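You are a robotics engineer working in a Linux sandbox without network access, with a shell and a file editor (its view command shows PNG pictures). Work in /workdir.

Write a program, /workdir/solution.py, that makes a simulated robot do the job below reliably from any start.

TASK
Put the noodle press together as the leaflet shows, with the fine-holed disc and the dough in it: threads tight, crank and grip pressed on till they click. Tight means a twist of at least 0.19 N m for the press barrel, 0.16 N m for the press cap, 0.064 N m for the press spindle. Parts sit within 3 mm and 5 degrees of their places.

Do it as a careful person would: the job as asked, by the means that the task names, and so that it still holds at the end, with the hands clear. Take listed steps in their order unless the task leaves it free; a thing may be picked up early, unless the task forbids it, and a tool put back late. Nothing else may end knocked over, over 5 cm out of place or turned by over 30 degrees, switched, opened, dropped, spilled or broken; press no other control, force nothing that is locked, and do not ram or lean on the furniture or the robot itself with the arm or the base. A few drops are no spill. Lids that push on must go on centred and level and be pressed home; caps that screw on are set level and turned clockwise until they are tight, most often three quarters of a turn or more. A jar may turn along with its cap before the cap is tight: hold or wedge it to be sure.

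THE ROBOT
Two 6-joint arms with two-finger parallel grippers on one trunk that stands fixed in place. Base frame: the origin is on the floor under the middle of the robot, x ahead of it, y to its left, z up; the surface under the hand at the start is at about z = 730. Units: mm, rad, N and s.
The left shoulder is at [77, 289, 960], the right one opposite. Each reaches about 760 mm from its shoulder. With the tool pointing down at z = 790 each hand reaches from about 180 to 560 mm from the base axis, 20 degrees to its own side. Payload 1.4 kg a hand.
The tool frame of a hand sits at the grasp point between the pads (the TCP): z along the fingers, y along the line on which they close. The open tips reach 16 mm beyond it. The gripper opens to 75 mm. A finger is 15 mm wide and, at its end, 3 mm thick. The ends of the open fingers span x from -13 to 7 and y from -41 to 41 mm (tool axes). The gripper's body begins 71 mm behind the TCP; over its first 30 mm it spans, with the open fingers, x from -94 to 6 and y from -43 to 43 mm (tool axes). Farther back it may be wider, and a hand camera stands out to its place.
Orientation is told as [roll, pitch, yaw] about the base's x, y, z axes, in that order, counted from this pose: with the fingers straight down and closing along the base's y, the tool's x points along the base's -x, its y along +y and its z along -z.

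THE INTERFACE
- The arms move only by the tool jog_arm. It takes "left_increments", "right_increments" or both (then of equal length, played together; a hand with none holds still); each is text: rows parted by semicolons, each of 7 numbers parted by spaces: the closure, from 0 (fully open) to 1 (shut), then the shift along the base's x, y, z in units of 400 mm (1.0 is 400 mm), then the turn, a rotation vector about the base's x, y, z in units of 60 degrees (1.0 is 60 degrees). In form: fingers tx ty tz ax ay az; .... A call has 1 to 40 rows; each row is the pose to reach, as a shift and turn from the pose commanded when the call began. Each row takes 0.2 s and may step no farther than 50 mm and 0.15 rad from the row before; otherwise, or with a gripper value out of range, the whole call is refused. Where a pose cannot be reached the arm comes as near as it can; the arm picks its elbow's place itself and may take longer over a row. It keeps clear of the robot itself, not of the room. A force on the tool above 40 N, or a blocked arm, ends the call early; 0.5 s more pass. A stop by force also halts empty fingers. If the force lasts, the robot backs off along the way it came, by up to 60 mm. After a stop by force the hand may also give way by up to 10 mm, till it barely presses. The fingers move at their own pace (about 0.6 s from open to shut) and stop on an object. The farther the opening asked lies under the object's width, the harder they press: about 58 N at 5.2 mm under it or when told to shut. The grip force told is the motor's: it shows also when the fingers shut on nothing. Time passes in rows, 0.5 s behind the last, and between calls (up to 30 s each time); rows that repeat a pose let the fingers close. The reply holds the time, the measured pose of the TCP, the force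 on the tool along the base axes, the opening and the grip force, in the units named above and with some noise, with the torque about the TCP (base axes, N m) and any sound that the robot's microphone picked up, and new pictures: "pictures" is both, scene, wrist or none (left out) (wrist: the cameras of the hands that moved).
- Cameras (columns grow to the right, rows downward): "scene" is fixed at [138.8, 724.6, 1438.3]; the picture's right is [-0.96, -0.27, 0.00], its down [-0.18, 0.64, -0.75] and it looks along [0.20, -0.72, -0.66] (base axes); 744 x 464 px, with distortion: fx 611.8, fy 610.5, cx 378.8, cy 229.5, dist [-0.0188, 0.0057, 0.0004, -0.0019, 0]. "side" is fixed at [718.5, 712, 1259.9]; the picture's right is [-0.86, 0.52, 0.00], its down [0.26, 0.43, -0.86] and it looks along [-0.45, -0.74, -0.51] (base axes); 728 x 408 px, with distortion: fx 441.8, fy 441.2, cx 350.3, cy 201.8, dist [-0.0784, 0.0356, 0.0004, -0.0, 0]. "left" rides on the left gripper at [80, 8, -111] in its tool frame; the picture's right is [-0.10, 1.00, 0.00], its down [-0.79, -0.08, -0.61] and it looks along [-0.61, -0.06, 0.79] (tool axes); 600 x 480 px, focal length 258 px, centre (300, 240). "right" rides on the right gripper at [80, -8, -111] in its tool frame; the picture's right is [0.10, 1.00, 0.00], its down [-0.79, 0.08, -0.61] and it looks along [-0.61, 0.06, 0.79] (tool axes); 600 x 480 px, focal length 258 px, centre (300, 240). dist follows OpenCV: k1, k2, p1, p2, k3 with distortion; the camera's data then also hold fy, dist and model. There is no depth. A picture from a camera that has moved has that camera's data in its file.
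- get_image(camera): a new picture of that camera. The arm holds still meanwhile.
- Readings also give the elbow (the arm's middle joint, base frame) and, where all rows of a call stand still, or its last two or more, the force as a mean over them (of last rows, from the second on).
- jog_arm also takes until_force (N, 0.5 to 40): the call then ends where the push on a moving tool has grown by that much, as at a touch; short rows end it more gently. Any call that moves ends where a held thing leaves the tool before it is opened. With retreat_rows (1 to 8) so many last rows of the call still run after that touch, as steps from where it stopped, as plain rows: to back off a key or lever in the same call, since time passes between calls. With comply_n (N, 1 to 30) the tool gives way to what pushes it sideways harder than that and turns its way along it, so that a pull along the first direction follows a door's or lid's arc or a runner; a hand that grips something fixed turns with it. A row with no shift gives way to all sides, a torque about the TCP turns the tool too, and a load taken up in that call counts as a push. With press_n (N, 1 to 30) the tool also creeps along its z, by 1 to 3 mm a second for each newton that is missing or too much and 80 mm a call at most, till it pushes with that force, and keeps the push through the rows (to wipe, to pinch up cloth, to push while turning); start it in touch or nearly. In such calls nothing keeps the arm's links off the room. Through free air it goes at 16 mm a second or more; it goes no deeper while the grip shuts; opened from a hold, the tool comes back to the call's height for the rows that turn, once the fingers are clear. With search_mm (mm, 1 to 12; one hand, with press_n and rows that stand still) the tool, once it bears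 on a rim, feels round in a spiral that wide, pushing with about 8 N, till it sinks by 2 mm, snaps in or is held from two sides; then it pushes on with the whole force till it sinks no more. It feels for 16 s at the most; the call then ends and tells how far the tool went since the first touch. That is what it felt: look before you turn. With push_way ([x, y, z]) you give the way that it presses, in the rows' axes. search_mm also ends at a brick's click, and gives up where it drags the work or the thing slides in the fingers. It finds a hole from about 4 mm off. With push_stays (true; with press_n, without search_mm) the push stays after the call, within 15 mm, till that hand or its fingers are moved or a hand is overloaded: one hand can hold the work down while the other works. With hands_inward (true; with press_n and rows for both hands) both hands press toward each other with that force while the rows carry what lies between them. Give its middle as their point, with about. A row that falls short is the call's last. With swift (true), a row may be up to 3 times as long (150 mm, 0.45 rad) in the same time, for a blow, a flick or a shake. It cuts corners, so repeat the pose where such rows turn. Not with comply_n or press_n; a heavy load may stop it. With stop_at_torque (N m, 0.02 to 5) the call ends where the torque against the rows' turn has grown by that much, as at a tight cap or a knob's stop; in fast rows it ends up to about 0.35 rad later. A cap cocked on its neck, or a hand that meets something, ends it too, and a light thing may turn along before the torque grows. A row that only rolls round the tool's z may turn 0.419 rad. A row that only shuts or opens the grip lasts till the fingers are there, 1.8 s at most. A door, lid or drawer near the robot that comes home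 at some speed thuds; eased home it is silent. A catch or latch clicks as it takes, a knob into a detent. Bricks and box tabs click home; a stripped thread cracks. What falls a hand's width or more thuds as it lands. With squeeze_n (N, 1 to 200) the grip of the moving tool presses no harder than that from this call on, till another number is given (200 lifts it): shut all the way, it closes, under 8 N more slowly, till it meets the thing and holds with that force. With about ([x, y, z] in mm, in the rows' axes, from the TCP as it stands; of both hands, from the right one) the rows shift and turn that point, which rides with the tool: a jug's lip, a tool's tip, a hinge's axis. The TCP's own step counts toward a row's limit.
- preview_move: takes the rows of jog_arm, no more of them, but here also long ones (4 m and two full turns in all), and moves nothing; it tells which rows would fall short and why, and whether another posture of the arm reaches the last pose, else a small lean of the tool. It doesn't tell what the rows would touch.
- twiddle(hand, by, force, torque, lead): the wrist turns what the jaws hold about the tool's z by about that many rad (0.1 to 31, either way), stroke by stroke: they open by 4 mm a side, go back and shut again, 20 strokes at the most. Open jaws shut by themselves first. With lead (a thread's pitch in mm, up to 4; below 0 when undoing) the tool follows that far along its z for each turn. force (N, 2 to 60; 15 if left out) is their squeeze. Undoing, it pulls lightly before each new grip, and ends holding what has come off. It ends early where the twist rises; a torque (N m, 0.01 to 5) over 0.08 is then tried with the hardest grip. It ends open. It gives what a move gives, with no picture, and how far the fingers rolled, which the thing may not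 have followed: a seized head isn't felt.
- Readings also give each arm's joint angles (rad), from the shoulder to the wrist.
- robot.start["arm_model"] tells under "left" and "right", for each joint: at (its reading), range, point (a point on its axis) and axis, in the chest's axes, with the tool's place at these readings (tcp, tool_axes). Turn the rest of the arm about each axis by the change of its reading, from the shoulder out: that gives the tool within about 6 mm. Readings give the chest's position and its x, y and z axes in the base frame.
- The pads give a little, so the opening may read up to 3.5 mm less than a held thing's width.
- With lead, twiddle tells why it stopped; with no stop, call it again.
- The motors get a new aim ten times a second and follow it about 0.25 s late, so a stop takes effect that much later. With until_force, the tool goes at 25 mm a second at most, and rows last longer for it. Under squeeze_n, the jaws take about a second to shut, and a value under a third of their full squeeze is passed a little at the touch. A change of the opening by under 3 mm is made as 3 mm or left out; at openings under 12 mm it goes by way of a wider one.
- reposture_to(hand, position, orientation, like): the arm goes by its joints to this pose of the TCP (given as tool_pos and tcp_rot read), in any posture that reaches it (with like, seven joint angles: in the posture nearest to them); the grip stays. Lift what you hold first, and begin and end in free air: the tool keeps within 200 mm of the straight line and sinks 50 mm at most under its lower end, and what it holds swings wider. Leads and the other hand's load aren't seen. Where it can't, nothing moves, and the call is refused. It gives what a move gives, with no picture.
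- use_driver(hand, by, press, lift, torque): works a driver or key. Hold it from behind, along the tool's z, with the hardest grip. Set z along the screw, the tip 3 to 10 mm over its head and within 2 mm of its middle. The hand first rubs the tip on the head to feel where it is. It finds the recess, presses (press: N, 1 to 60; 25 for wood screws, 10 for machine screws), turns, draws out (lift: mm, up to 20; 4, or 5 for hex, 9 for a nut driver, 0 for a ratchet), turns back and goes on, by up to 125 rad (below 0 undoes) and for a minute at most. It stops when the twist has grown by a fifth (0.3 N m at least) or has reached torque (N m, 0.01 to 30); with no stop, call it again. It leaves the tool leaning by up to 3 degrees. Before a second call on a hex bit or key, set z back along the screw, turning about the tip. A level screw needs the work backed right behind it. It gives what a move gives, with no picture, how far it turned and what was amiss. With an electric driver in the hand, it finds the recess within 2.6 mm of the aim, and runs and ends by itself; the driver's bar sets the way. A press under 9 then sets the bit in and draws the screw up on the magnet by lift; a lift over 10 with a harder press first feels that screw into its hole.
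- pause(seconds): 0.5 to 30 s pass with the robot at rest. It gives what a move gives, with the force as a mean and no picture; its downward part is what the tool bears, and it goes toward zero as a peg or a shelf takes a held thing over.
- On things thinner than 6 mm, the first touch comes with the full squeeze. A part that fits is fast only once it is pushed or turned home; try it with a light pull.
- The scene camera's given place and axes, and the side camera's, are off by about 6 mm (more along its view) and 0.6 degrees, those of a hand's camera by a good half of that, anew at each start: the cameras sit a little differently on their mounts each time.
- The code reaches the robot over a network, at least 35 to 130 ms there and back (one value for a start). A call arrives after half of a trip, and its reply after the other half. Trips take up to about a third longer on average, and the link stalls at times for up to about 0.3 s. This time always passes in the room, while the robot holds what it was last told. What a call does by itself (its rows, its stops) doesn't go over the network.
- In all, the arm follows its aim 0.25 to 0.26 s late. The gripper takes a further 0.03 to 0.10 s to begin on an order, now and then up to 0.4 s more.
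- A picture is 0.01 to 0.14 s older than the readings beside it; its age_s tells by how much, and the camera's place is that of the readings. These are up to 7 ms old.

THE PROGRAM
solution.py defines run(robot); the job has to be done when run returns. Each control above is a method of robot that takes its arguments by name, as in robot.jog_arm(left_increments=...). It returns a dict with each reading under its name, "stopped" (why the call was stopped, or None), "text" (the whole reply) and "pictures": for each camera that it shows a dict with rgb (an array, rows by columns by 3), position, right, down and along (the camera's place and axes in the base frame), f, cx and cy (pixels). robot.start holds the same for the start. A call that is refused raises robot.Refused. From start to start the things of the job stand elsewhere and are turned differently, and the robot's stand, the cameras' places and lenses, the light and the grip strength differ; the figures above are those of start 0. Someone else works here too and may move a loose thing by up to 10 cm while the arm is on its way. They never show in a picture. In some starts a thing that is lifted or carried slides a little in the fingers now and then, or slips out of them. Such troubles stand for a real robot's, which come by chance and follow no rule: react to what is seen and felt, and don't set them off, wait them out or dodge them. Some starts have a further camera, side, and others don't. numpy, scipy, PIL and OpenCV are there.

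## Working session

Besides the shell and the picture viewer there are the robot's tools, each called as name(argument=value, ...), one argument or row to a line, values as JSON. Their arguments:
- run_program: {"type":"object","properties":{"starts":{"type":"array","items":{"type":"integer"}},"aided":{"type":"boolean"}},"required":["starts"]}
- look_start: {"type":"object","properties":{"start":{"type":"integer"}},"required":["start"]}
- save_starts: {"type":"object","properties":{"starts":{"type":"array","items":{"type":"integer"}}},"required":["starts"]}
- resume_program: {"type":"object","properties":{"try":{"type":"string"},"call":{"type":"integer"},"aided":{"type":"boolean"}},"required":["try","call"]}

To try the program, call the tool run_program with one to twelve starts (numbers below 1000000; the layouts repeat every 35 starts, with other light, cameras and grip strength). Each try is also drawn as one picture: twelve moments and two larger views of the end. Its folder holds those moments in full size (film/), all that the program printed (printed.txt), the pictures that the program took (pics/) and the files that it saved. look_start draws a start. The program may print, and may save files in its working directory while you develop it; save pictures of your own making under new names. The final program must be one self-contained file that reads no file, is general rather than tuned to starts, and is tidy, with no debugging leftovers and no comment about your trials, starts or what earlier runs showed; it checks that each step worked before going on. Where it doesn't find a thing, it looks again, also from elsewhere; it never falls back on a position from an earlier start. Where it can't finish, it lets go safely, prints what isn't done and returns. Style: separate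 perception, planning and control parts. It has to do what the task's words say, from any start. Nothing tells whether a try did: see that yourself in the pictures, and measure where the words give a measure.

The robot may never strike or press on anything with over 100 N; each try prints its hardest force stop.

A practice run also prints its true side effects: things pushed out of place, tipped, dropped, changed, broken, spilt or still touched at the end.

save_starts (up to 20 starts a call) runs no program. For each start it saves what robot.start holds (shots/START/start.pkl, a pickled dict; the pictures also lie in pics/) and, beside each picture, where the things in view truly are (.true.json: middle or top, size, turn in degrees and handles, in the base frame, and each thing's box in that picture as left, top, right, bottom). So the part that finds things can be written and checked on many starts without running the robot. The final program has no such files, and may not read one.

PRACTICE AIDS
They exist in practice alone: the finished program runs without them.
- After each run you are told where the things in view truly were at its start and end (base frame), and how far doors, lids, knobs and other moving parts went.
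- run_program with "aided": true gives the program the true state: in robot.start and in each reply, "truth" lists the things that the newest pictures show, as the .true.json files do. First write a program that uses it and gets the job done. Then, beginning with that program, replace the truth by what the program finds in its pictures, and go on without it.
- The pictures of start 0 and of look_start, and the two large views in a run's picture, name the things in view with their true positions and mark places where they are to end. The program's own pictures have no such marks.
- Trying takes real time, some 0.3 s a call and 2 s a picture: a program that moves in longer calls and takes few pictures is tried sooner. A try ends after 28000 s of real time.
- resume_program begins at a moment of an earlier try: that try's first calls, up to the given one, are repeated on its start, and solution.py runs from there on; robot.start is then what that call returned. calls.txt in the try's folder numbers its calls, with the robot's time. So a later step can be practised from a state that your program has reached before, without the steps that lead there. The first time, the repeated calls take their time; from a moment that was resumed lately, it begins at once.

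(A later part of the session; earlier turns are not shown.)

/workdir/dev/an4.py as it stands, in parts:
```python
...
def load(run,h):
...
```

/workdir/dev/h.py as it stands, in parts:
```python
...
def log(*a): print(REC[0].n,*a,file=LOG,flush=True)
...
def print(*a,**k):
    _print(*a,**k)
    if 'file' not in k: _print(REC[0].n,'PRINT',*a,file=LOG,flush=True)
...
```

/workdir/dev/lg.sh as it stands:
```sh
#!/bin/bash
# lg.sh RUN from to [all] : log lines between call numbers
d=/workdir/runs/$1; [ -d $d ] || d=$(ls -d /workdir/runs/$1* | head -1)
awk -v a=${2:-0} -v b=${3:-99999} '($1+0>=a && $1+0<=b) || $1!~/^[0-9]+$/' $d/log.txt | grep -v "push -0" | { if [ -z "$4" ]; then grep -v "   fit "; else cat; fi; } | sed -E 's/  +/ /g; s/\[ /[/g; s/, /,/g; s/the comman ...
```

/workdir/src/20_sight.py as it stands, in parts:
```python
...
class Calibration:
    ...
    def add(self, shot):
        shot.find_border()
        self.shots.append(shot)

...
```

run_program(
  starts=[0,1,4,15,19,22],
  aided=true,
)

```text
start 0: the program ran to its end; ended at 792 s after 412 calls; force stops 0; side effects: pr dough broken; picture: runs/026_start0/film.png
truly, at the start (base frame, mm): fine-holed disc middle [279.0, 185.0, 753.0], turned -90.0 degrees; dough roll middle [495.0, 226.0, 783.0], turned -161.0 degrees; press piston middle [384.0, 268.0, 754.0], turned 86.0 degrees; press barrel middle [290.0, 0.0, 767.0], turned 54.0 degrees; press cap middle [209.0, -92.0, 757.0], turned 25.0 degrees; press spindle middle [459.0, -360.0, 801.0], turned -90.0 degrees; press crank middle [349.0, -365.0, 764.0], turned -90.0 degrees; wooden crank grip middle [472.0, -31.0, 753.0], turned 129.0 degrees; star disc middle [279.0, 100.0, 753.0], turned -90.0 degrees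; blue parts board middle [369.0, -70.0, 753.0], turned -90.0 degrees; press ring middle [409.0, -40.0, 751.0], turned -90.0 degrees; ribbon disc middle [279.0, 270.0, 753.0], turned -90.0 degrees; noodle press leaflet middle [701.0, 155.0, 863.0], turned -88.0 degrees
truly, at the end (base frame, mm): fine-holed disc middle [303.0, -197.0, 747.0], turned -150.0 degrees; dough roll middle [301.0, -197.0, 789.0], turned 138.0 degrees; press piston middle [384.0, 268.0, 754.0], turned 86.0 degrees; press barrel middle [304.0, -197.0, 804.0], turned 176.0 degrees; press cap middle [209.0, -92.0, 757.0], turned 25.0 degrees; press spindle middle [459.0, -360.0, 801.0], turned -90.0 degrees; press crank middle [349.0, -365.0, 764.0], turned -90.0 degrees; wooden crank grip middle [472.0, -31.0, 753.0], turned 129.0 degrees; press ring middle [327.0, -152.0, 751.0], turned -117.0 degrees; blue parts board middle [369.0, -70.0, 753.0], turned -90.0 degrees; ribbon disc middle [279.0, 270.0, 753.0], turned -90.0 degrees; star disc middle [279.0, 100.0, 753.0], turned -90.0 degrees
Trouble with the barrel: the barrel is not where it was.
Trouble with the dough: the dough does not sit in its place.
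Trouble with the dough: the dough does not sit in its place.
Trouble with the dough: the dough does not sit in its place.
Trouble with the dough: the dough does not sit in its place.

start 1: the program ran to its end; ended at 726 s after 374 calls; force stops 1, the hardest at 40 N; side effects: pr ring is still touched; pr barrel is still touched; picture: runs/026_start1/film.png
truly, at the start (base frame, mm): fine-holed disc middle [279.0, 235.0, 753.0], turned -90.0 degrees; dough roll middle [197.0, 95.0, 783.0], turned -145.0 degrees; press piston middle [399.0, 243.0, 754.0], turned -41.0 degrees; press barrel middle [515.0, -24.0, 767.0], turned 135.0 degrees; press cap middle [284.0, -328.0, 757.0], turned 1.0 degrees; press spindle middle [459.0, -310.0, 801.0], turned -90.0 degrees; press crank middle [349.0, -315.0, 764.0], turned -90.0 degrees; wooden crank grip middle [302.0, -206.0, 753.0], turned 166.0 degrees; star disc middle [279.0, 150.0, 753.0], turned -90.0 degrees; press ring middle [409.0, 10.0, 751.0], turned -90.0 degrees; blue parts board middle [369.0, -20.0, 753.0], turned -90.0 degrees; ribbon disc middle [279.0, 320.0, 753.0], turned -90.0 degrees; noodle press leaflet middle [707.0, 141.0, 863.0], turned -80.0 degrees
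truly, at the end (base frame, mm): fine-holed disc middle [274.0, -107.0, 747.0], turned -50.0 degrees; dough roll middle [434.0, -203.0, 783.0], turned -165.0 degrees; press piston middle [399.0, 243.0, 754.0], turned -41.0 degrees; press barrel middle [275.0, -106.0, 811.0], turned -143.0 degrees; press cap middle [284.0, -328.0, 757.0], turned 1.0 degrees; press spindle middle [459.0, -310.0, 801.0], turned -90.0 degrees; press crank middle [349.0, -315.0, 764.0], turned -90.0 degrees; wooden crank grip middle [302.0, -206.0, 753.0], turned 166.0 degrees; press ring middle [282.0, -56.0, 751.0], turned -99.0 degrees; blue parts board middle [369.0, -20.0, 753.0], turned -90.0 degrees; star disc middle [279.0, 150.0, 753.0], turned -90.0 degrees; ribbon disc middle [279.0, 320.0, 753.0], turned -90.0 degrees; noodle press leaflet middle [707.0, 141.0, 863.0], turned -80.0 degrees
Trouble with the barrel: the barrel is not where it was.
Trouble with the barrel: the jaws closed to 35 mm on the barrel.
Trouble with the barrel: the jaws closed to 13 mm on the barrel.
Trouble with the barrel: the jaws closed to 10 mm on the barrel.
Trouble with the barrel: the barrel is not to be seen on the press.

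start 4: the program ran to its end; ended at 1086 s after 548 calls; force stops 0; side effects: pr ring is still touched; picture: runs/026_start4/film.png
truly, at the start (base frame, mm): fine-holed disc middle [329.0, 185.0, 753.0], turned -90.0 degrees; dough roll middle [419.0, 231.0, 783.0], turned -126.0 degrees; press piston middle [592.0, 169.0, 754.0], turned -70.0 degrees; press barrel middle [264.0, -178.0, 767.0], turned 66.0 degrees; press cap middle [273.0, -16.0, 757.0], turned -48.0 degrees; press spindle middle [509.0, -360.0, 801.0], turned -90.0 degrees; press crank middle [399.0, -365.0, 764.0], turned -90.0 degrees; wooden crank grip middle [354.0, -446.0, 753.0], turned -133.0 degrees; star disc middle [329.0, 100.0, 753.0], turned -90.0 degrees; ribbon disc middle [329.0, 270.0, 753.0], turned -90.0 degrees; blue parts board middle [419.0, -70.0, 753.0], turned -90.0 degrees; press ring middle [459.0, -40.0, 751.0], turned -90.0 degrees
truly, at the end (base frame, mm): fine-holed disc middle [358.0, -189.0, 747.0], turned -9.0 degrees; dough roll middle [419.0, 231.0, 783.0], turned -126.0 degrees; press piston middle [592.0, 169.0, 754.0], turned -70.0 degrees; press barrel middle [358.0, -189.0, 803.0], turned -93.0 degrees; press cap middle [273.0, -16.0, 757.0], turned -48.0 degrees; press spindle middle [509.0, -360.0, 801.0], turned -90.0 degrees; press crank middle [399.0, -366.0, 764.0], turned -90.0 degrees; wooden crank grip middle [354.0, -446.0, 753.0], turned -133.0 degrees; blue parts board middle [419.0, -70.0, 753.0], turned -90.0 degrees; press ring middle [369.0, -140.0, 751.0], turned -103.0 degrees; star disc middle [329.0, 100.0, 753.0], turned -90.0 degrees; ribbon disc middle [329.0, 270.0, 753.0], turned -90.0 degrees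; noodle press leaflet middle [765.0, 97.0, 863.0], turned -91.0 degrees
Trouble with the barrel: the barrel is not where it was.
Trouble with the barrel: the left hand was stopped (stopped in row 4 (left hand): the held thing left the tool; the commanded pose is now the measured one).
Trouble with the barrel: the barrel does not become tight.
Trouble with the barrel: the barrel does not become tight.
Trouble with the barrel: the barrel does not become tight.

start 15: the program ran to its end; ended at 933 s after 519 calls; force stops 0; side effects: none; picture: runs/026_start15/film.png
truly, at the start (base frame, mm): fine-holed disc middle [329.0, 135.0, 753.0], turned -90.0 degrees; dough roll middle [532.0, -13.0, 783.0], turned 140.0 degrees; press piston middle [464.0, 267.0, 754.0], turned -90.0 degrees; press barrel middle [374.0, -500.0, 767.0], turned 136.0 degrees; press cap middle [302.0, -70.0, 757.0], turned 145.0 degrees; press spindle middle [509.0, -410.0, 801.0], turned -90.0 degrees; press crank middle [399.0, -415.0, 764.0], turned -90.0 degrees; wooden crank grip middle [270.0, 10.0, 753.0], turned -51.0 degrees; star disc middle [329.0, 50.0, 753.0], turned -90.0 degrees; blue parts board middle [419.0, -120.0, 753.0], turned -90.0 degrees; press ring middle [459.0, -90.0, 751.0], turned -90.0 degrees; ribbon disc middle [329.0, 220.0, 753.0], turned -90.0 degrees
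truly, at the end (base frame, mm): fine-holed disc middle [295.0, -206.0, 747.0], turned -41.0 degrees; dough roll middle [295.0, -205.0, 789.0], turned 100.0 degrees; press piston middle [296.0, -206.0, 842.0], turned -158.0 degrees; press barrel middle [296.0, -206.0, 804.0], turned 143.0 degrees; press cap middle [296.0, -206.0, 871.0], turned 45.0 degrees; press spindle middle [509.0, -410.0, 801.0], turned -90.0 degrees; press crank middle [398.0, -415.0, 764.0], turned -91.0 degrees; wooden crank grip middle [270.0, 10.0, 753.0], turned -51.0 degrees; ribbon disc middle [329.0, 220.0, 753.0], turned -90.0 degrees; press ring middle [335.0, -174.0, 751.0], turned -141.0 degrees; blue parts board middle [419.0, -120.0, 753.0], turned -90.0 degrees; star disc middle [329.0, 50.0, 753.0], turned -90.0 degrees
Trouble with the barrel: the ring is not where it was.
Trouble with the cap: the left hand cannot go straight on.
Trouble with the cap: no hand can hold the handle.
Trouble with the cap: no hand can hold the handle.
Trouble with the cap: no hand can hold the handle.

start 19: the program ran to its end; ended at 729 s after 369 calls; force stops 0; side effects: pr ring is still touched; picture: runs/026_start19/film.png
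truly, at the start (base frame, mm): fine-holed disc middle [329.0, 235.0, 753.0], turned -90.0 degrees; dough roll middle [380.0, -69.0, 783.0], turned -10.0 degrees; press piston middle [484.0, 313.0, 754.0], turned -61.0 degrees; press barrel middle [495.0, -220.0, 767.0], turned 74.0 degrees; press cap middle [366.0, 2.0, 757.0], turned -89.0 degrees; press spindle middle [509.0, -310.0, 801.0], turned -90.0 degrees; press crank middle [399.0, -315.0, 764.0], turned -90.0 degrees; wooden crank grip middle [562.0, -389.0, 753.0], turned -106.0 degrees; star disc middle [329.0, 150.0, 753.0], turned -90.0 degrees; ribbon disc middle [329.0, 320.0, 753.0], turned -90.0 degrees; press ring middle [459.0, 10.0, 751.0], turned -90.0 degrees; blue parts board middle [419.0, -20.0, 753.0], turned -90.0 degrees
truly, at the end (base frame, mm): fine-holed disc middle [279.0, -106.0, 747.0], turned -62.0 degrees; dough roll middle [380.0, -69.0, 783.0], turned -10.0 degrees; press piston middle [484.0, 313.0, 754.0], turned -61.0 degrees; press barrel middle [280.0, -105.0, 811.0], turned -79.0 degrees; press cap middle [366.0, 2.0, 757.0], turned -88.0 degrees; press spindle middle [509.0, -310.0, 801.0], turned -90.0 degrees; press crank middle [399.0, -315.0, 764.0], turned -90.0 degrees; wooden crank grip middle [562.0, -389.0, 753.0], turned -107.0 degrees; press ring middle [281.0, -55.0, 751.0], turned -91.0 degrees; blue parts board middle [419.0, -20.0, 753.0], turned -90.0 degrees; star disc middle [329.0, 150.0, 753.0], turned -90.0 degrees; ribbon disc middle [329.0, 320.0, 753.0], turned -90.0 degrees; yellow grating drum middle [484.0, 116.0, 429.0], turned 91.0 degrees
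Trouble with the disc: no hand can look at [ 270. -103.  761.].
Trouble with the barrel: the barrel is not to be seen on the press.
Trouble with the barrel: the barrel is not to be seen on the press.
Trouble with the barrel: the barrel is not to be seen on the press.
Trouble with the barrel: the barrel is not to be seen on the press.

start 22: the program ran to its end; ended at 395 s after 192 calls; force stops 0; side effects: none; picture: runs/026_start22/film.png
truly, at the start (base frame, mm): fine-holed disc middle [379.0, 235.0, 753.0], turned -90.0 degrees; dough roll middle [620.0, 172.0, 783.0], turned 95.0 degrees; press piston middle [308.0, 95.0, 754.0], turned 73.0 degrees; press barrel middle [597.0, 87.0, 767.0], turned 128.0 degrees; press cap middle [556.0, -175.0, 757.0], turned -125.0 degrees; press spindle middle [559.0, -310.0, 801.0], turned -90.0 degrees; press crank middle [449.0, -315.0, 764.0], turned -90.0 degrees; wooden crank grip middle [452.0, -198.0, 753.0], turned -33.0 degrees; star disc middle [379.0, 150.0, 753.0], turned -90.0 degrees; blue parts board middle [469.0, -20.0, 753.0], turned -90.0 degrees; press ring middle [509.0, 10.0, 751.0], turned -90.0 degrees; ribbon disc middle [379.0, 320.0, 753.0], turned -90.0 degrees; dish brush middle [-100.0, -698.0, 930.0], turned 180.0 degrees
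truly, at the end (base frame, mm): fine-holed disc middle [335.0, -178.0, 747.0], turned -133.0 degrees; dough roll middle [620.0, 172.0, 783.0], turned 95.0 degrees; press piston middle [308.0, 95.0, 754.0], turned 73.0 degrees; press barrel middle [335.0, -179.0, 811.0], turned 119.0 degrees; press cap middle [556.0, -175.0, 757.0], turned -125.0 degrees; press spindle middle [559.0, -310.0, 801.0], turned -90.0 degrees; press crank middle [449.0, -315.0, 764.0], turned -90.0 degrees; wooden crank grip middle [452.0, -198.0, 753.0], turned -33.0 degrees; press ring middle [351.0, -132.0, 751.0], turned -110.0 degrees; blue parts board middle [469.0, -20.0, 753.0], turned -90.0 degrees; ribbon disc middle [379.0, 320.0, 753.0], turned -90.0 degrees; star disc middle [379.0, 150.0, 753.0], turned -90.0 degrees
Trouble with the barrel: the barrel is not where it was.
Trouble with the barrel: there is no free way for the right hand.
While freeing the hands: there is no free way for the right hand.
Trouble with the barrel: there is no free way for the right hand.
While freeing the hands: there is no free way for the right hand.
Trouble with the barrel: there is no free way for the right hand.
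While freeing the hands: there is no free way for the right hand.
Trouble with the barrel: there is no free way for the right hand.
```

```bash
cd /workdir; W=200 dev/lg.sh 026_start0 72 999 | grep -v "swing\|  part\| part \[" | cut -c1-200 | head -70
```

```text
73 inspect disc (array([-0.5,0.7,0.2]),array([0.3,-0.8,-3.5]),'yaw 85.6') disc [408,-90,747] y-123 t0 [746,748]; ring [409,-40,751] y-90 t0 [742,761]
73 MARK barrel t 140 wall 232
73 plan ring [('right',10,61,[296,-195,742],1)]
81 picked right pos [401.1 -94.3 788.7] F [2.3 0.5 -3.7] T [-0.08 -0.02 0. ] w 60.8 gf 58.8 ring [406,-42,775] y-89 t1 [764,786]
86 set down [296. -195. 742.]
86 plan barrel [('right',-45,51,[292,-10,742],1),('right',20,51,[296,-195,757],1)]
88 PRINT Trouble with the barrel: the barrel is not where it was.
133 stock missing {'spare disc 0': ([276,269,747],1.65),'spare disc 2': ([275,98,749],1.58),'grip': ([468,-34,754],1.71),'dough': ([495,222,778],1.7),'spindle': ([453,-365,799],1.69),'piston': ([383,2
133 site [295. -198.] 63
133 plan barrel [('right',-70,50,[292,-10,742],1),('right',20,51,[295,-198,757],1)]
140 picked right pos [239.6 -31. 796.3] F [0.5 -0.7 -5.1] T [-0.03 0.03 0.02] w 49.6 gf 58.3 barrel [263,3,789] y150 t88 [752,825]
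145 set down [292. -10. 742.]
145 plan barrel [('right',20,51,[295,-198,757],1)]
152 picked right pos [289.6 -9.9 844.8] F [-0.1 0.1 -4. ] T [0.1 -0.02 0.02] w 48.8 gf 58.0 barrel [292,-13,820] y11 t2 [764,876]
157 off [1.4 2.2 26.3] [0.7 -0.4 -74.3] F [2.3 1.2 -2.9] barrel [301,-193,841] y-4 t1 [786,896]; ring [324,-150,751] y-117 t0 [742,761]
162 off [0.4 -0.7 5.4] [-0.1 -0.2 -73.9] F [-1.1 0.8 -2.8] barrel [302,-194,820] y-4 t1 [765,876]; ring [324,-150,751] y-117 t0 [742,761]
162 MARK barrel_over t 316 wall 451
165 off [0.2 -0.1 -4.1] [-0.1 -1. -74.1] F [-1.9 -0.8 4.7] barrel [302,-194,812] y-4 t0 [756,867]; ring [325,-150,752] y-117 t0 [742,762]
165 enter True right pos [299.7 -194.2 836.3] F [-1.9 -0.8 4.7] T [0.14 0.17 0.03] w 48.8 gf 58.2
166 MARK barrel_in t 324 wall 463
170 MARK barrel_on t 333 wall 473
209 inspect barrel (array([-0.1,-0. ,0.6]),array([0.2,-0.2,8.7]),'yaw 72.6') barrel [304,-197,804] y176 t0 [749,859]; ring [327,-152,751] y-117 t0 [742,761]
209 MARK dough t 425 wall 626
209 plan dough [('left',35,41,[298,-199,851],1)]
216 picked left pos [485. 223.7 837.9] F [1. 0. -4.1] T [-0.01 -0.07 -0.01] w 34.8 gf 3.5 dough [484,227,806] y-160 t1 [765,848]
221 off [7.3 0.3 14.5] [3.6 2.1 -114.5] F [-3.5 7.6 -3.9] dough [306,-193,913] y140 t2 [871,955]; barrel [304,-197,804] y176 t0 [749,859]
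226 off [0. 1.7 3.8] [-0.8 0.2 -114.4] F [3.4 -5.4 -0.7] dough [300,-197,902] y140 t1 [860,944]; barrel [304,-197,804] y176 t0 [749,859]
229 off [-0.1 -0.5 2.8] [-0.8 -0.2 -114. ] F [1.7 -2.3 -1.3] dough [302,-198,902] y140 t1 [860,943]; barrel [304,-197,804] y176 t0 [749,859]
229 MARK dough_over t 454 wall 660
232 off [0.3 0.3 -8.5] [-0.1 -0. -113.8] F [2. -4.1 -0.1] dough [301,-198,891] y140 t1 [849,932]; barrel [304,-197,804] y176 t0 [749,859]
232 enter True left pos [296.3 -203.4 935.3] F [2. -4.1 -0.1] T [0.02 -0.02 -0.06] w 29.2 gf 8.0
233 MARK dough_in t 462 wall 669
242 inspect dough (array([-0.1,0.3,-8.1]),array([-1.6,-0.9,-1.1]),'yaw 61.6') dough [301,-197,789] y138 t0 [748,830]; ring [327,-152,751] y-117 t0 [742,761]
247 inspect dough (array([0. ,0.1,-13. ]),array([-0.6,-0.1,-9.8]),'yaw 51.9') dough [301,-197,789] y138 t0 [748,830]; ring [327,-152,751] y-117 t0 [742,761]
247 PRINT Trouble with the dough: the dough does not sit in its place.
292 stock missing ['dough'] {'spare disc 0': ([276,269,747],1.65),'spare disc 2': ([275,98,749],1.58),'grip': ([467,-34,754],1.71),'spindle': ([453,-365,799],1.69),'piston': ([382,266,750],1.64),'cap'
297 inspect dough (array([0.1,0. ,-13.1]),array([-0.5,0. ,-4. ]),'yaw 47.7') dough [301,-197,789] y138 t0 [748,830]; ring [327,-152,751] y-117 t0 [742,761]
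302 inspect dough (array([0.2,-0.1,-16.3]),array([-0. ,0.7,-7.9]),'yaw 39.8') dough [301,-197,789] y138 t0 [748,830]; ring [327,-152,751] y-117 t0 [742,761]
302 PRINT Trouble with the dough: the dough does not sit in its place.
347 stock missing ['dough'] {'spare disc 0': ([276,269,747],1.65),'spare disc 2': ([275,98,749],1.58),'grip': ([467,-35,754],1.71),'spindle': ([452,-365,799],1.69),'piston': ([382,266,750],1.64),'cap'
352 inspect dough (array([0.5,-0.3,-20.3]),array([0.6,2. ,0. ]),'yaw 39.9') dough [301,-197,789] y138 t0 [748,830]; ring [327,-152,751] y-117 t0 [742,761]
357 inspect dough (array([0.6,-0.1,-27.8]),array([0.4,2. ,-5. ]),'yaw 34.9') dough [301,-197,789] y138 t0 [748,830]; ring [327,-152,751] y-117 t0 [742,761]
357 PRINT Trouble with the dough: the dough does not sit in its place.
402 stock missing ['dough'] {'spare disc 0': ([276,269,747],1.65),'spare disc 2': ([275,98,749],1.58),'grip': ([467,-35,755],1.71),'spindle': ([452,-365,799],1.69),'piston': ([381,266,749],1.64),'cap'
407 inspect dough None dough [301,-197,789] y138 t0 [748,830]; ring [327,-152,751] y-117 t0 [742,761]
412 inspect dough (array([0.5,-0.1,-25.8]),array([0.6,1.6,-0.6]),'yaw 34.2') dough [301,-197,789] y138 t0 [748,830]; ring [327,-152,751] y-117 t0 [742,761]
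412 PRINT Trouble with the dough: the dough does not sit in its place.
412 ENOUGH
412 END wall 939
```

```bash
cd /workdir; cat src/46_steps.py src/42_grasps.py
```

```text
# =============================================================================
# Planning: the steps of the work, and the place for it
# =============================================================================

TURNER, HOLDER = "right", "left"
PIN = np.array([53.0, 0.0, 0.0])


@dataclass
class Thread:
    """How a part is screwed on: the hold for it, the twist asked (N m), and a squeeze that slips at about twice that."""

    hold: Hold
    twist: float
    squeeze: float
    pitch: float = 3.0


@dataclass
class Step:
    """How a part joins the press. The heights are those of its underside over the ring's.

    It first meets the press at mouth, the hand brings it down to entry, and it is home at seat.
    There at least the share likeness of its edges shows.
    """

    name: str
    mouth: float
    entry: float
    seat: float
    thread: Thread = None
    clicks: bool = False
    likeness: float = 0.45
    usable: object = None


STEPS = (
    Step("disc", 19.0, 27.0, 4.8, likeness=0.65),
    Step("barrel", 19.0, 15.0, 7.3, Thread(Hold(50, 95, 3, 0), 0.19, 18), usable=lambda hold: abs(hold.tilt) < 0.7),
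    Step("dough", 117.3, 62.0, 6.5, likeness=0.3, usable=lambda hold: hold.height > 60),
    Step("piston", 117.3, 104.0, 88.3, usable=lambda hold: hold.width < 20),
    Step("cap", 117.3, 114.0, 107.0, Thread(Hold(57.5, 8.5, 10, 0), 0.16, 14), usable=lambda hold: hold.width > 50),
    Step("spindle", 137.0, 131.0, 112.3, Thread(Hold(21.2, 103, 3, 0), 0.064, 16)),
    Step("crank", 231.3, 226.0, 221.3, clicks=True),
    Step("grip", 249.3, 238.0, 227.3, clicks=True, usable=lambda hold: abs(hold.tilt) < 1.0),
)
FIRST_TURN = 1.2
LOOSE = ("barrel", "dough", "piston", "cap", "grip")
# The space that the press and the hand on its handle take up, in the ring's frame.
WORK_SPACE = Shape(Lathe([(0, -15), (62, -15), (62, 260), (0, 260)]), Block([0, -36, -15], [185, 36, 45]),
                   Block([60, -42, 22], [300, 42, 45]), Block([40, -75, 45], [300, 75, 200]))
ROOMY_WORK_SPACE = Shape(Lathe([(0, -15), (85, -15), (85, 100), (0, 100)]), Block([0, -55, -15], [290, 55, 100]))


def press_shape(places):
    """The ring with the parts that are on it, whose poses are given in its frame."""
    shape = SHAPES["ring"]
    for name, where in places.items():
        if name != "dough":
            shape = shape.joined(SHAPES[name], where)
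    return shape


def places_for(step, places):
    """Where the step's part may be home, in the ring's frame; the leaflet's way first."""
    if step.name == "crank":
        yaws = heading(places["spindle"][:3, 0]) + np.pi / 2 * np.arange(4)
        return [upright(step.seat * Z, yaw) for yaw in yaws[np.argsort(np.cos(yaws))]]
    return [upright(step.seat * Z + (places["crank"][:3, :3] @ PIN if step.name == "grip" else 0))]


class SitePlanner:
    """Finds where the press is best put together, and how the hands can work on it there."""

    CLEARING = 25.0

    def __init__(self, room, grasps):
        self.room, self.grasps = room, grasps

    def end_stands(self, step, ring, places):
        """Stands from which the step's part can be let down into the press."""
        lowest = max(step.entry, step.mouth - 8)
        return [self.grasps.stand(step.name, ring @ at_height(where, lowest), -60.0 * rank,
                                  (TURNER,) if step.thread or step.clicks else SIDES, rise=step.mouth + 14 - lowest, close=("ring",),
                                  usable=step.usable, sweep=FIRST_TURN * bool(step.thread))
                for rank, where in enumerate(places_for(step, places))]

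    def spot_for_disc(self, site):
        """The pose of the ring at which a hand best brings the disc to it: where it is, the site, or elsewhere."""
        things, ring = self.room.things, self.room.things["ring"]
        options = [(0, ring.pose), (0, site)]
        options += [(stand.merit - 30, stand.pose) for stand in self.grasps.relays("ring", False)[:30] if stand.best > -20]
        start, worths = self.grasps.present_stand("disc"), []
        for merit, where in options:
            things["ring"] = Thing(ring.shape, where)
            worths.append(merit + self.grasps.links(PARTS["disc"], [start] + self.end_stands(STEPS[0], where, {}))[0, 1])
        things["ring"] = ring
        return options[np.argmax(worths)][1]

    def handle_hold(self, others=None):
        """The best hold on the ring's handle, and its score."""
        scores = self.grasps.rate(HOLDER, "ring", HANDLE, self.room.things["ring"], 5, others=others)[:, 0]
        return HANDLE.holds[scores.argmax()], scores.max()

    def rim_holds(self):
        """The best side, hold and grasp for the top of the ring's wall, in each of three directions."""
        scores = np.array([self.grasps.rate(side, "ring", RIM, self.room.things["ring"], 10) for side in SIDES])
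        out = []
        for sector in range(3):
            these = np.where((RIM.spins + 0.01) % np.pi // (np.pi / 3) == sector, scores, -np.inf)
            side, hold, spin = np.unravel_index(these.argmax(), these.shape)
            if np.isfinite(these.max()):
                out.append((SIDES[side], RIM.holds[hold], RIM.grasps[hold, spin]))
        return out

    def stroke(self, hold, centre, others):
        """The first and last yaw of the widest clockwise turn that the turning hand can make round a part."""
        chain = self.room.chains[TURNER]
        yaws = heading(centre - chain.base) + np.arange(2.0, -2.0, -0.1)
        q = chain.ik(pose(centre) @ hold.grasps(yaws))
        free = self.room.clearance(TURNER, Posture(q, hold.jaws), skip=("ring",), others=others) >= 2 * self.room.TIGHT
        runs, count = ndimage.label(free & (chain.room(q) > 0.13))
        widest = yaws[runs == 1 + np.bincount(runs, minlength=2)[1:].argmax()] if count else yaws[:1]
        return widest[0], widest[-1]

    def intruders(self, site):
        """The things that lie in the work space of a site."""
        return [name for name, thing in self.room.things.items()
                if name != "ring" and WORK_SPACE.distance(place(inverse(site) @ thing.pose, thing.shape.corners)).min() < 0]

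    def site(self, steps):
        """The best pose of the ring for these steps, and the loose parts that have to make room for it."""
        room, things = self.room, self.room.things
        bases = {side: room.chains[side].base for side in SIDES}
        options, present = [], things["ring"].pose
        for site in [present] + [upright(spot, yaw) for spot in self.grasps.spots(15) for yaw in np.radians(np.arange(50, 126, 12))]:
            reach, span = (np.linalg.norm(site[:2, 3] - bases[side][:2]) for side in (TURNER, HOLDER))
            if 215 < reach < 365 and span < 690:
                inside = self.intruders(site)
                merit = (20 * (site is present) - max(reach - 290, 250 - reach, 0) / 4 - max(span - 560, 0) / 8
                         - 8 * abs(heading(site[:3, 0]) - 1.3))
                options.append((merit - self.CLEARING * len(inside), site, [name for name in inside if name in LOOSE]))
        chosen = []
        for option in sorted(options, key=lambda option: -option[0]):
            if len(chosen) < 16 and all(np.hypot(*np.multiply(gap(option[1], other[1]), (1, 70))) > 35 for other in chosen):
                chosen.append(option)
        try:
            worths = []
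            for merit, site, in_the_way in chosen:
                room.things = {name: thing for name, thing in things.items() if name not in in_the_way}
                worths.append(merit + self._worth(site, steps, in_the_way))
        finally:
            room.things = things
        return chosen[np.argmax(worths)][1:]

    def _worth(self, site, steps, in_the_way):
        """How well, with the ring at a site, the hands can hold it, turn the threads and take up the parts.

        Loose parts that the press would hem in are added to in_the_way.
        """
        room, places = self.room, {}
        worth = -200.0 * (room.footing(Thing(SHAPES["ring"], site), ("ring",)) < 14)
        for step in STEPS:
            if step in steps and step.name in room.things:
                room.things.pop("ring", None)
                freely = self.grasps.present_stand(step.name).best
                room.things["ring"] = Thing(press_shape(places), site)
                loss = max(freely, -60) - max(self.grasps.present_stand(step.name).best, -60)
                if loss > self.CLEARING and step.name in LOOSE:
                    in_the_way.append(step.name)
                worth -= min(loss, self.CLEARING) if step.name in LOOSE else 2 * loss
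                del room.things[step.name]
            if step in steps and step.thread:
                room.things["ring"] = Thing(press_shape(places), site)
                hold, score = self.handle_hold()
                others = Posture(room.chains[HOLDER].ik(site @ hold.grasps(HANDLE.spins)[0]), hold.jaws)
                first, last = self.stroke(step.thread.hold, site[:3, 3] + step.mouth * Z, others)
                worth += max(score, -100) / 2 + 4 * (first - last) - 60 * (first - last < 1.0)
            places[step.name] = places_for(step, places)[0]
        return worth
# =============================================================================
# Planning: grasps and transfers
# =============================================================================

@dataclass
class Hold:
    """A way to hold a part: across width at a height on its axis, depth beyond the TCP, leaning by tilt.

    The hand aims lower by the length dig, so that the fingertips are sure to bear on the board.
    """

    width: float
    height: float
    depth: float
    tilt: float
    merit: float = 0.0
    frame: np.ndarray = field(default_factory=lambda: np.eye(4))
    dig: float = 0.0

    @property
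    def jaws(self):
        """The opening to come with."""
        return min(FULL_OPENING, self.width + 16)

    def grasps(self, spins):
        """The tool's poses in the part's frame, from these sides."""
        axes = hand_axes(spins, self.tilt)
        return self.frame @ pose(self.height * Z - self.depth * axes[..., 2], axes)


def holds(width, height, depth, tilts, best=0.0, merit=0.0, frame=np.eye(4)):
    """Holds at several tilts (degrees); the nearer to the best tilt, the better."""
    return [Hold(width, height, depth, np.radians(tilt), merit - abs(tilt - best) / 12, frame) for tilt in tilts]


def low_holds(width, foot, tilts, best=0.0, merit=0.0, dig=0.0):
    """Holds with the fingertips' lowest corner at the height foot."""
    out = holds(width, foot, 10, tilts, best, merit)
    for hold in out:
        hold.height += 6 * np.cos(hold.tilt) + max(7 * np.sin(hold.tilt), -10 * np.sin(hold.tilt))
        hold.dig = dig
    return out


@dataclass
class Part:
    """How a part is handled: its holds, the squeeze, and the sides from which it can be taken.

    lies lists whether it can be set down upright (False) and on its side (True). It yields to the jaws by
    give, is lifted clear by rise, and in the press the jaws may open by leeway.
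    """

    holds: list
    squeeze: float
    spins: np.ndarray = field(default_factory=lambda: np.radians(np.arange(0, 360, 15)))
    round: bool = True
    lies: tuple = (False,)
    give: float = 0.0
    rise: float = 30.0
    leeway: float = 16.0

    @cached_property
    def grasps(self):
        return np.array([hold.grasps(self.spins) for hold in self.holds])


HANDLE_FRAME = pose([0, 0, 9.5]) @ ALONG_X
STEEP = (-100, -85, -70, -55, -45, -35, -20, 0, 20, 35, 45, 55, 70, 85, 100, 115, 130)
GENTLE = (-30, -15, 0, 10, 20, 30, 40, 48)
PARTS = {
    "ring": Part(low_holds(61, 3, GENTLE, 10), 200, round=False),
    "disc": Part(holds(49, 1.1, 11, (-10, 0, 10, 20, 30, 37), 0) + low_holds(49, 1.3, (0, 7), 0, -20, dig=6), 18, lies=(), leeway=6),
    "barrel": Part(holds(51, 78, 0, STEEP, 30) + holds(50, 95, 3, STEEP[:-3], 20, -1), 200, lies=(False, True)),
    "dough": Part(holds(41, 70, 6, STEEP[2:-3], 10) + holds(41, 45, 2, STEEP + (145,), 40, -15), 4.5, lies=(False, True), give=6),
    "piston": Part(low_holds(16, 13.5, GENTLE) + low_holds(42.6, 2, GENTLE, merit=-15), 30, leeway=9),
    "cap": Part(low_holds(57.5, 2.5, GENTLE) + low_holds(23.6, 17, GENTLE, merit=-3), 200),
    "spindle": Part(holds(21.2, 103, 3, GENTLE + (60,)) + holds(21.2, 103, 12, (-105, -90, -75, -60, -45, 45, 60, 75, 90, 105), 0, -5),
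                    200, lies=(True,), rise=50),
    "crank": Part(low_holds(19, 1.5, (-40, -30, -20, -10, 0, 10, 20, 30, 40), 5), 200, np.array([0, np.pi]), round=False),
    "grip": Part(holds(21, 19, 10, STEEP, 30), 200, lies=(False, True)),
}
RIM = Part(low_holds(61, 16, (0, 10, 20, 30)), 12)
HANDLE = Part(holds(19, 110, 11.5, (-58, -52, -46), -30, 0, HANDLE_FRAME), 200, np.array([np.pi]), round=False)


@dataclass
class Stand:
    """A pose of a part, with each side's scores (holds, spins) for handling it there."""

    pose: np.ndarray
    scores: dict
    merit: float = 0.0

    @property
    def best(self):
        return max(scores.max() for scores in self.scores.values())


@dataclass
class Transfer:
    """One hand takes a part at grasp (the tool in the part's frame) and lets it go with the tool at release."""

    side: str
    hold: Hold
    grasp: np.ndarray
    goal: np.ndarray
    release: np.ndarray


def withdrawn(tools, distance):
    return tools @ pose([0, 0, -distance])


def strain(q):
    """How unsteady the arm is for being stretched out."""
    return 8 * ramp(q[..., 2], 1.0, 0.7) + 60 * ramp(q[..., 2], 0.7, 0.4)


def upright(spot, yaw=0.0):
    return pose(spot, turn(yaw * Z))


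def lying(shape, spot, yaw):
    """A round part on its side with its middle over a spot and its top end toward the heading yaw."""
    axes = np.array([Z, np.cross(level(yaw), Z), level(yaw)]).T
    return pose(spot + shape.corners[:, 0].max() * Z - axes @ shape.middle, axes)


class GraspPlanner:
    """Chooses hands, holds and spots to set things down by trying them all against the room."""

    STAND_OFF = 45.0
    TRANSFER_COST = 45.0

    def __init__(self, room):
        self.room = room
        self.parked = {side: Posture(room.chains[side].ik(pose([240, -400, 985] * MIRROR[side], hand_axes(-0.5 * MIRROR[side][1], 0.1))))
                       for side in SIDES}

    def rate(self, side, name, part, thing, rise=30.0, close=(), others=None, usable=None, sweep=0.0):
        """Scores (holds, spins) for handling a part, placed as thing, that comes or goes rise mm upright.

        With sweep it is also turned clockwise there by that angle. The score is -inf where there is
        no room, and for holds that are not usable.
        """
        room, chain, where = self.room, self.room.chains[side], thing.pose
        scores = np.full((len(part.holds), len(part.spins)), -np.inf)
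        tools = where @ part.grasps
        able = (tools[..., 2, 2] < 0.2) & (chain.room(chain.ik(tools)) > room.JOINT_ROOM + 0.04)
        for row, hold, poses, spins in zip(scores, part.holds, tools, able):
            if not spins.any() or (usable and not usable(hold)):
                continue
            poses = poses[spins]
            way = [poses, shifted(poses, rise * Z), withdrawn(poses, 20), withdrawn(poses, self.STAND_OFF)]
            way += [turned(poses, -share * sweep * Z, where[:3, 3]) for share in (0.33, 0.67, 1.0) if sweep]
            q = chain.ik(np.stack(way))
            joint_room = chain.room(q).min(0)
            own = room.from_thing(thing, *room.spheres(side, Posture(q[0], hold.width + 3))[:2])
            clear = room.clearance(side, Posture(q.reshape(-1, 6), hold.jaws), close, (name,), others or self.parked[other_side(side)])
            clear = clear.reshape(len(way), -1) - np.array([0, 3, 2, 6, 0, 0, 0])[:len(way), None]
            score = (hold.merit + 0.6 * np.minimum(clear, 20).mean(0) + 15 * np.minimum(joint_room, 0.35)
                     - 1.5 * np.abs(q[0, :, 4] - np.pi / 2) - 0.5 * np.abs(q[0, :, 5]) - strain(q).max(0)
                     - 40 * ~room.overlooks(side, way[3], where[:3, 3]))
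            good = (clear.min(0) >= room.TIGHT) & (own > -0.5) & (joint_room > room.JOINT_ROOM + 0.04)
            row[spins] = np.where(good & (np.ptp(q[:4], axis=0).max(-1) < 0.9), score, -np.inf)
        return scores

    def stand(self, name, where, merit=0.0, sides=SIDES, **conditions):
        part, thing = PARTS[name], Thing(SHAPES[name], where)
        return Stand(where, {side: self.rate(side, name, part, thing, **conditions) if side in sides
                             else np.full(part.grasps.shape[:2], -np.inf) for side in SIDES}, merit)

    def present_stand(self, name, close=()):
        return self.stand(name, self.room.grounded(self.room.things[name]), rise=PARTS[name].rise, close=close)

    def spots(self, stride):
        """Points on a grid over the board, where a hand may reach them."""
        x, y = (np.arange(-half + 38, half - 37, stride) for half in BOARD_HALF)
        spots = place(self.room.calibration.board_pose, np.array([(a, b, 0) for a in x for b in y]))
        return spots[(spots[:, 0] > 230) & (spots[:, 0] < 500) & (np.abs(spots[:, 1]) < 380)]

    def relays(self, name, flat):
        """Stands on free spots of the board: upright ones, or flat ones."""
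        shape, part = SHAPES[name], PARTS[name]
        yaws = np.radians(np.arange(0, 360, 45)) if flat or not part.round else [0.0]
        poses = [lying(shape, spot, yaw) if flat else upright(spot, yaw) for spot in self.spots(35) for yaw in yaws]
        footing = np.array([self.room.footing(Thing(shape, where), (name,)) for where in poses])
        merits = np.minimum(footing, 55) / 5 - 11 - 8 * flat
        chosen = []
        for k in np.argsort(-merits + self.room.random.uniform(0, 3, len(poses))):
            if footing[k] > 25 and len(chosen) < 90 and all(np.hypot(*np.multiply(gap(poses[k], poses[j]), (1, 90))) > 65 for j in chosen):
                chosen.append(k)
        return [self.stand(name, poses[k], merits[k]) for k in chosen]

    def transfers(self, name, ends, close=()):
        """The best series of transfers that brings a part to one of the end stands; empty if there is none."""
        part = PARTS[name]
        stands = [self.present_stand(name, close)] + ends
        worth, way = self._best_way(part, stands, len(ends))
        for flat in part.lies:
            if worth > (-60 if flat else -25):
                break
            stands += self.relays(name, flat)
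            worth, way = self._best_way(part, stands, len(ends))
        return [self._transfer(part, stands[a], stands[b]) for a, b in zip(way, way[1:])]

    @staticmethod
    def links(part, stands):
        """The worth of the best single transfer from each stand to each other one."""
        scores = np.array([np.concatenate([s.scores[side].max(1) if part.round else s.scores[side].ravel() for side in SIDES]) for s in stands])
        return (scores[:, None] + scores).max(-1) + np.array([s.merit for s in stands])

    def _best_way(self, part, stands, end_count):
        """The worth of the best way from the first stand to an end stand (they follow it), and its stands."""
        links = self.links(part, stands) - self.TRANSFER_COST
        links[1:1 + end_count] = -np.inf
        worth, ways = links[0], [[0, k] for k in range(len(stands))]
        for _ in range(2):
            longer = worth[:, None] + links
            ways = [ways[j] + [k] if longer[j, k] > worth[k] else ways[k] for k, j in enumerate(longer.argmax(0))]
            worth = np.maximum(worth, longer.max(0))
        end = 1 + worth[1:1 + end_count].argmax()
        return worth[end], ways[end] if np.isfinite(worth[end]) else []

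    @staticmethod
    def _transfer(part, start, end):
        taken, given = (np.array([stand.scores[side] for side in SIDES]) for stand in (start, end))
        total = taken + (given.max(-1, keepdims=True) if part.round else given)
        side, hold, first = np.unravel_index(total.argmax(), total.shape)
        second = given[side, hold].argmax() if part.round else first
        return Transfer(SIDES[side], part.holds[hold], part.grasps[hold, first], end.pose, end.pose @ part.grasps[hold, second])
```

```bash
cd /workdir; python3 - <<'E'
import pickle
L=pickle.load(open('runs/026_start0/log.pkl','rb'))
for i in range(211,236):
    d=L[i]; kw={k:(v if 'incr' not in k else '%d rows, %s'%(v.count(';')+1,v.split(';')[-1].split()[0])) for k,v in d['kw'].items()}
    print(i,d['call'],kw,d.get('t'),d.get('left_grip_width'),d.get('left_gripper_force'))
E
cat src/50_hand.py
```

```text
211 get_image {'camera': 'left'} None None None
212 jog_arm {'left_increments': '2 rows, 0.240000', 'pictures': 'none'} 431.3 56.8 0.1
213 jog_arm {'left_increments': '4 rows, 0.240000', 'pictures': 'none'} 432.7 56.8 0.0
214 jog_arm {'left_increments': '6 rows, 1.000000', 'pictures': 'none', 'squeeze_n': 4.5} 435.6 34.8 3.7
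215 jog_arm {'left_increments': '4 rows, 1.000000', 'pictures': 'none'} 437.2 34.8 3.5
216 get_image {'camera': 'left'} None None None
217 jog_arm {'left_increments': '21 rows, 1.000000', 'pictures': 'none'} 442.2 29.2 8.4
218 jog_arm {'right_increments': '19 rows, 0.000000', 'pictures': 'none'} 446.8 29.2 8.9
219 get_image {'camera': 'right'} None None None
220 get_image {'camera': 'left'} None None None
221 get_image {'camera': 'right'} None None None
222 jog_arm {'left_increments': '5 rows, 1.000000', 'pictures': 'none'} 449.3 29.2 9.0
223 jog_arm {'left_increments': '5 rows, 1.000000', 'pictures': 'none'} 450.8 29.2 8.6
224 jog_arm {'left_increments': '5 rows, 1.000000', 'pictures': 'none'} 452.4 29.2 8.5
225 get_image {'camera': 'left'} None None None
226 get_image {'camera': 'right'} None None None
227 jog_arm {'left_increments': '5 rows, 1.000000', 'pictures': 'none'} 454.4 29.2 8.5
228 get_image {'camera': 'left'} None None None
229 get_image {'camera': 'right'} None None None
230 jog_arm {'left_increments': '6 rows, 1.000000', 'pictures': 'none'} 456.6 29.2 8.0
231 get_image {'camera': 'left'} None None None
232 get_image {'camera': 'right'} None None None
233 jog_arm {'right_increments': '21 rows, 0.000000', 'pictures': 'none'} 461.8 29.2 8.5
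234 jog_arm {'left_increments': '10 rows, 1.000000', 'pictures': 'none'} 464.4 29.2 8.6
235 jog_arm {'left_increments': '2 rows, 0.240000', 'pictures': 'none', 'squeeze_n': 200.0} 465.6 57.2 0.0
# =============================================================================
# Control: moving one hand
# =============================================================================

class Hand:
    """An arm with its gripper and camera, moved in terms of where the tool truly is.

    Friction makes each joint rest a dead band behind its command; lead is how far the command is ahead
    of the joint, and play the way that the joint moved last.
    """

    DEAD_BAND = np.array([5, 15.5, 9.5, 12, 7.5, 8.5]) * 1e-3
    STIFFNESS = np.array([75, 75, 75, 20, 20, 20.0])
    IDLE, RUN_UP = 7e-4, 0.018
    ROW_SHIFT, ROW_TURN, MOST_ROWS = 45.0, 0.14, 40

    def __init__(self, robot, side, calibration):
        self.robot, self.side, self.calibration = robot, side, calibration
        self.chain = calibration.chains[side]
        self.lead, self.play = np.zeros(6), np.zeros(6)
        self.closure, self.hold, self.cargo = 0.0, None, None
        self.read(robot.start)

    def read(self, reply):
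        self.reply = reply
        self.q = np.array(reply[self.side + "_joint angles"])[Chain.MOVING]
        finer = self.chain.ik(read_pose(reply, self.side))
        if np.all(np.abs(finer - self.q) < 0.01):
            self.q = (self.q + finer) / 2
        self.opening = reply[self.side + "_grip_width"]
        self.force = np.array(reply[self.side + "_ft_force"])
        self.torque = np.array(reply[self.side + "_wrist_torque"])

    @property
    def joints(self):
        return self.q + self.calibration.bend(self.side, self.q, self.play)

    @property
    def pose(self):
        return self.chain.fk(self.joints)

    @property
    def posture(self):
        return Posture(self.joints, self.opening, self.cargo)

    def shot(self):
        picture = self.robot.get_image(camera=self.side)["pictures"][self.side]
        shot = Shot(self.side, picture, self.q, self.play, self.opening)
        shot.mask_hand(self.calibration.mount(self.side))
        self.calibration.locate(shot)
        shot.mask_platform()
        return shot

    def jog(self, commands, closure=None, **options):
        """Sends commanded poses (as the motors read them), one a row."""
        self.closure = self.closure if closure is None else closure
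        start = self.chain.fk(self.q + self.lead)
        rows = np.c_[np.full(len(commands), self.closure), (commands[:, :3, 3] - start[:3, 3]) / 400,
                     turn_vector(commands[:, :3, :3] @ start[:3, :3].T) / np.radians(60)]
        text = ";".join(" ".join("%.6f" % value for value in row) for row in rows)
        reply = self.robot.jog_arm(**{self.side + "_increments": text, "pictures": "none", **options})
        self.read(reply)
        return reply

    def stay(self, rows, closure=None, **options):
        """Rows that stand still, for the fingers or for pressing."""
        return self.jog(np.tile(self.chain.fk(self.q + self.lead), (rows, 1, 1)), closure, **options)

    def follow(self, path, closure=None, rest=0, touch=False, **options):
        """Goes through true joint angles, one a row. Returns the last reply; early, if it was stopped.

        With touch, what the joints fall short by counts as pressing on something and not as sag.
        """
        path = list(path)
        limits = np.array([self.ROW_SHIFT, self.ROW_TURN]) * (3 if options.get("swift") else 1)
        while True:
            true, q, lead, play, run = self.joints, self.q, self.lead, self.play, np.zeros(6)
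            commands = [self.chain.fk(q + lead)]
            while path and len(commands) < self.MOST_ROWS - 6 - rest:
                target = path.pop(0)
                moving = np.abs(target - true) > self.IDLE
                way = np.where(moving, np.sign(target - true), play)
                run = np.where(way == play, run, 0) + moving * np.abs(target - true)
                true, play = np.where(moving, target, true), way
                q = np.where(moving, true - self.calibration.bend(self.side, true, play), q)
                lead = np.where(moving, play * self.DEAD_BAND, lead)
                command = self.chain.fk(q + lead)
                count = int(max(np.divide(gap(commands[-1], command), limits))) + 1
                commands += list(blend(commands[-1], command, np.arange(1, count + 1) / count))
            extra = {} if not path else {"pictures": "none"}
            reply = self.jog(np.array(commands[1:] + commands[-1:] * (0 if path else rest)), closure, **{**options, **extra})
            self.play, self.lead = play, lead + q - self.q
            if not touch:
                self.lead = np.where(run > 0.008, lead, np.clip(self.lead, -1.4 * self.DEAD_BAND, 1.4 * self.DEAD_BAND))
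            if reply["stopped"] or "out of reach" in reply["text"]:
                self.lead = np.zeros(6)
                return reply
            if not path:
                return reply

    def line(self, target, speed=30.0, start=None):
        """Joint angles on the straight way to a pose, speed mm apart at most."""
        start = self.pose if start is None else start
        distance, angle = gap(start, target)
        count = int(max(distance, 300 * angle) / speed) + 1
        return self.chain.ik(blend(start, target, np.arange(1, count + 1) / count))

    def move(self, target, speed=30.0, **options):
        return self.follow(self.line(target, speed), **options)

    def settle(self, target, point=np.zeros(3), within=0.6, tries=3):
        """Brings a point of the tool's frame exactly to where the target pose has it, from above.

        Small steps stick and slip, so every joint takes a short run-up each time.
        """
        goal = self.chain.ik(target)
        travel = goal - self.chain.ik(shifted(target, 9 * Z))
        way = np.where(travel < 0, -1.0, 1.0)
        run = way * np.maximum(np.abs(travel), self.RUN_UP)
        for attempt in range(tries):
            self.follow([(self.joints + goal - run) / 2] * (gap(self.pose, target)[0] > 15) + [goal - run] * 2
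                        + [goal - run * share for share in (2 / 3, 1 / 3, 0)])
            miss = (place(self.pose, point[None]) - place(target, point[None]))[0]
            if np.hypot(miss[0], miss[1]) < within * (1 + 0.1 * attempt) and abs(miss[2]) < 3 * within:
                break
        return miss

    def set_jaws(self, opening, squeeze=200.0, rows=2):
        return self.stay(rows, 1 - opening / FULL_OPENING, squeeze_n=squeeze)

    def swing(self, centre, angle, sink=0.0, stride=0.2, **options):
        """Turns the tool by an angle about the upright line through centre, and lowers it meanwhile."""
        start = self.pose
        shares = np.linspace(0, 1, int(abs(angle) / stride) + 2)
        tools = np.array([shifted(turned(start, share * angle * Z, centre), -share * sink * Z) for share in shares])
        return self.follow(self.chain.ik(tools), swift=True, **options)

    def push(self, anchor, force, point):
        """Lets the arm, whose motors would rest at anchor, bear on what it touches with a force at a point."""
        torques = self.chain.torques(self.joints, force, point)
        command = anchor + torques / self.STIFFNESS + np.clip(torques / 0.3, -1, 1) * self.DEAD_BAND
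        start = self.q + self.lead
        count = int(np.abs(command - start).max() / 0.03) + 2
        reply = self.jog(self.chain.fk(np.vstack([np.linspace(start, command, count + 1)[1:], command])))
        self.lead = np.zeros(6) if reply["stopped"] else command - self.q
        return reply

    def relax(self):
        """Commands the joints to where they are, so that the arm bears on nothing."""
        return self.push(self.q, np.zeros(3), np.zeros(3))
```

```bash
cd /workdir; python3 - <<'E'
import pickle,glob
for f in sorted(glob.glob('runs/*/log.pkl')):
    L=pickle.load(open(f,'rb'))
    for i,d in enumerate(L):
        s=d['kw'].get('squeeze_n')
        if s is not None and s<8:
            side='left' if 'left_increments' in d['kw'] else 'right'
            out=[]
            for e in L[i:i+40]:
                if side+'_grip_width' in e:
                    v=(e[side+'_grip_width'],e[side+'_gripper_force'])
                    if not out or abs(out[-1][0]-v[0])>0.15: out.append(v)
                    if v[0]>45: break
            print(f[5:-8],i,s,out)
E
python3 - <<'E'
import json,glob
S=set()
for f in glob.glob('/workdir/shots/*/pics/*.true.json'):
    d=json.load(open(f))
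    for t in (d if isinstance(d,list) else d.get('things',[])):
        if 'dough' in t['name']: S.add(str(t.get('size')))
print(S)
E
```

```text
{'[41.0, 41.0, 82.0]'}Traceback (most recent call last):
  File "<stdin>", line 5, in <module>
KeyError: 'kw'
```

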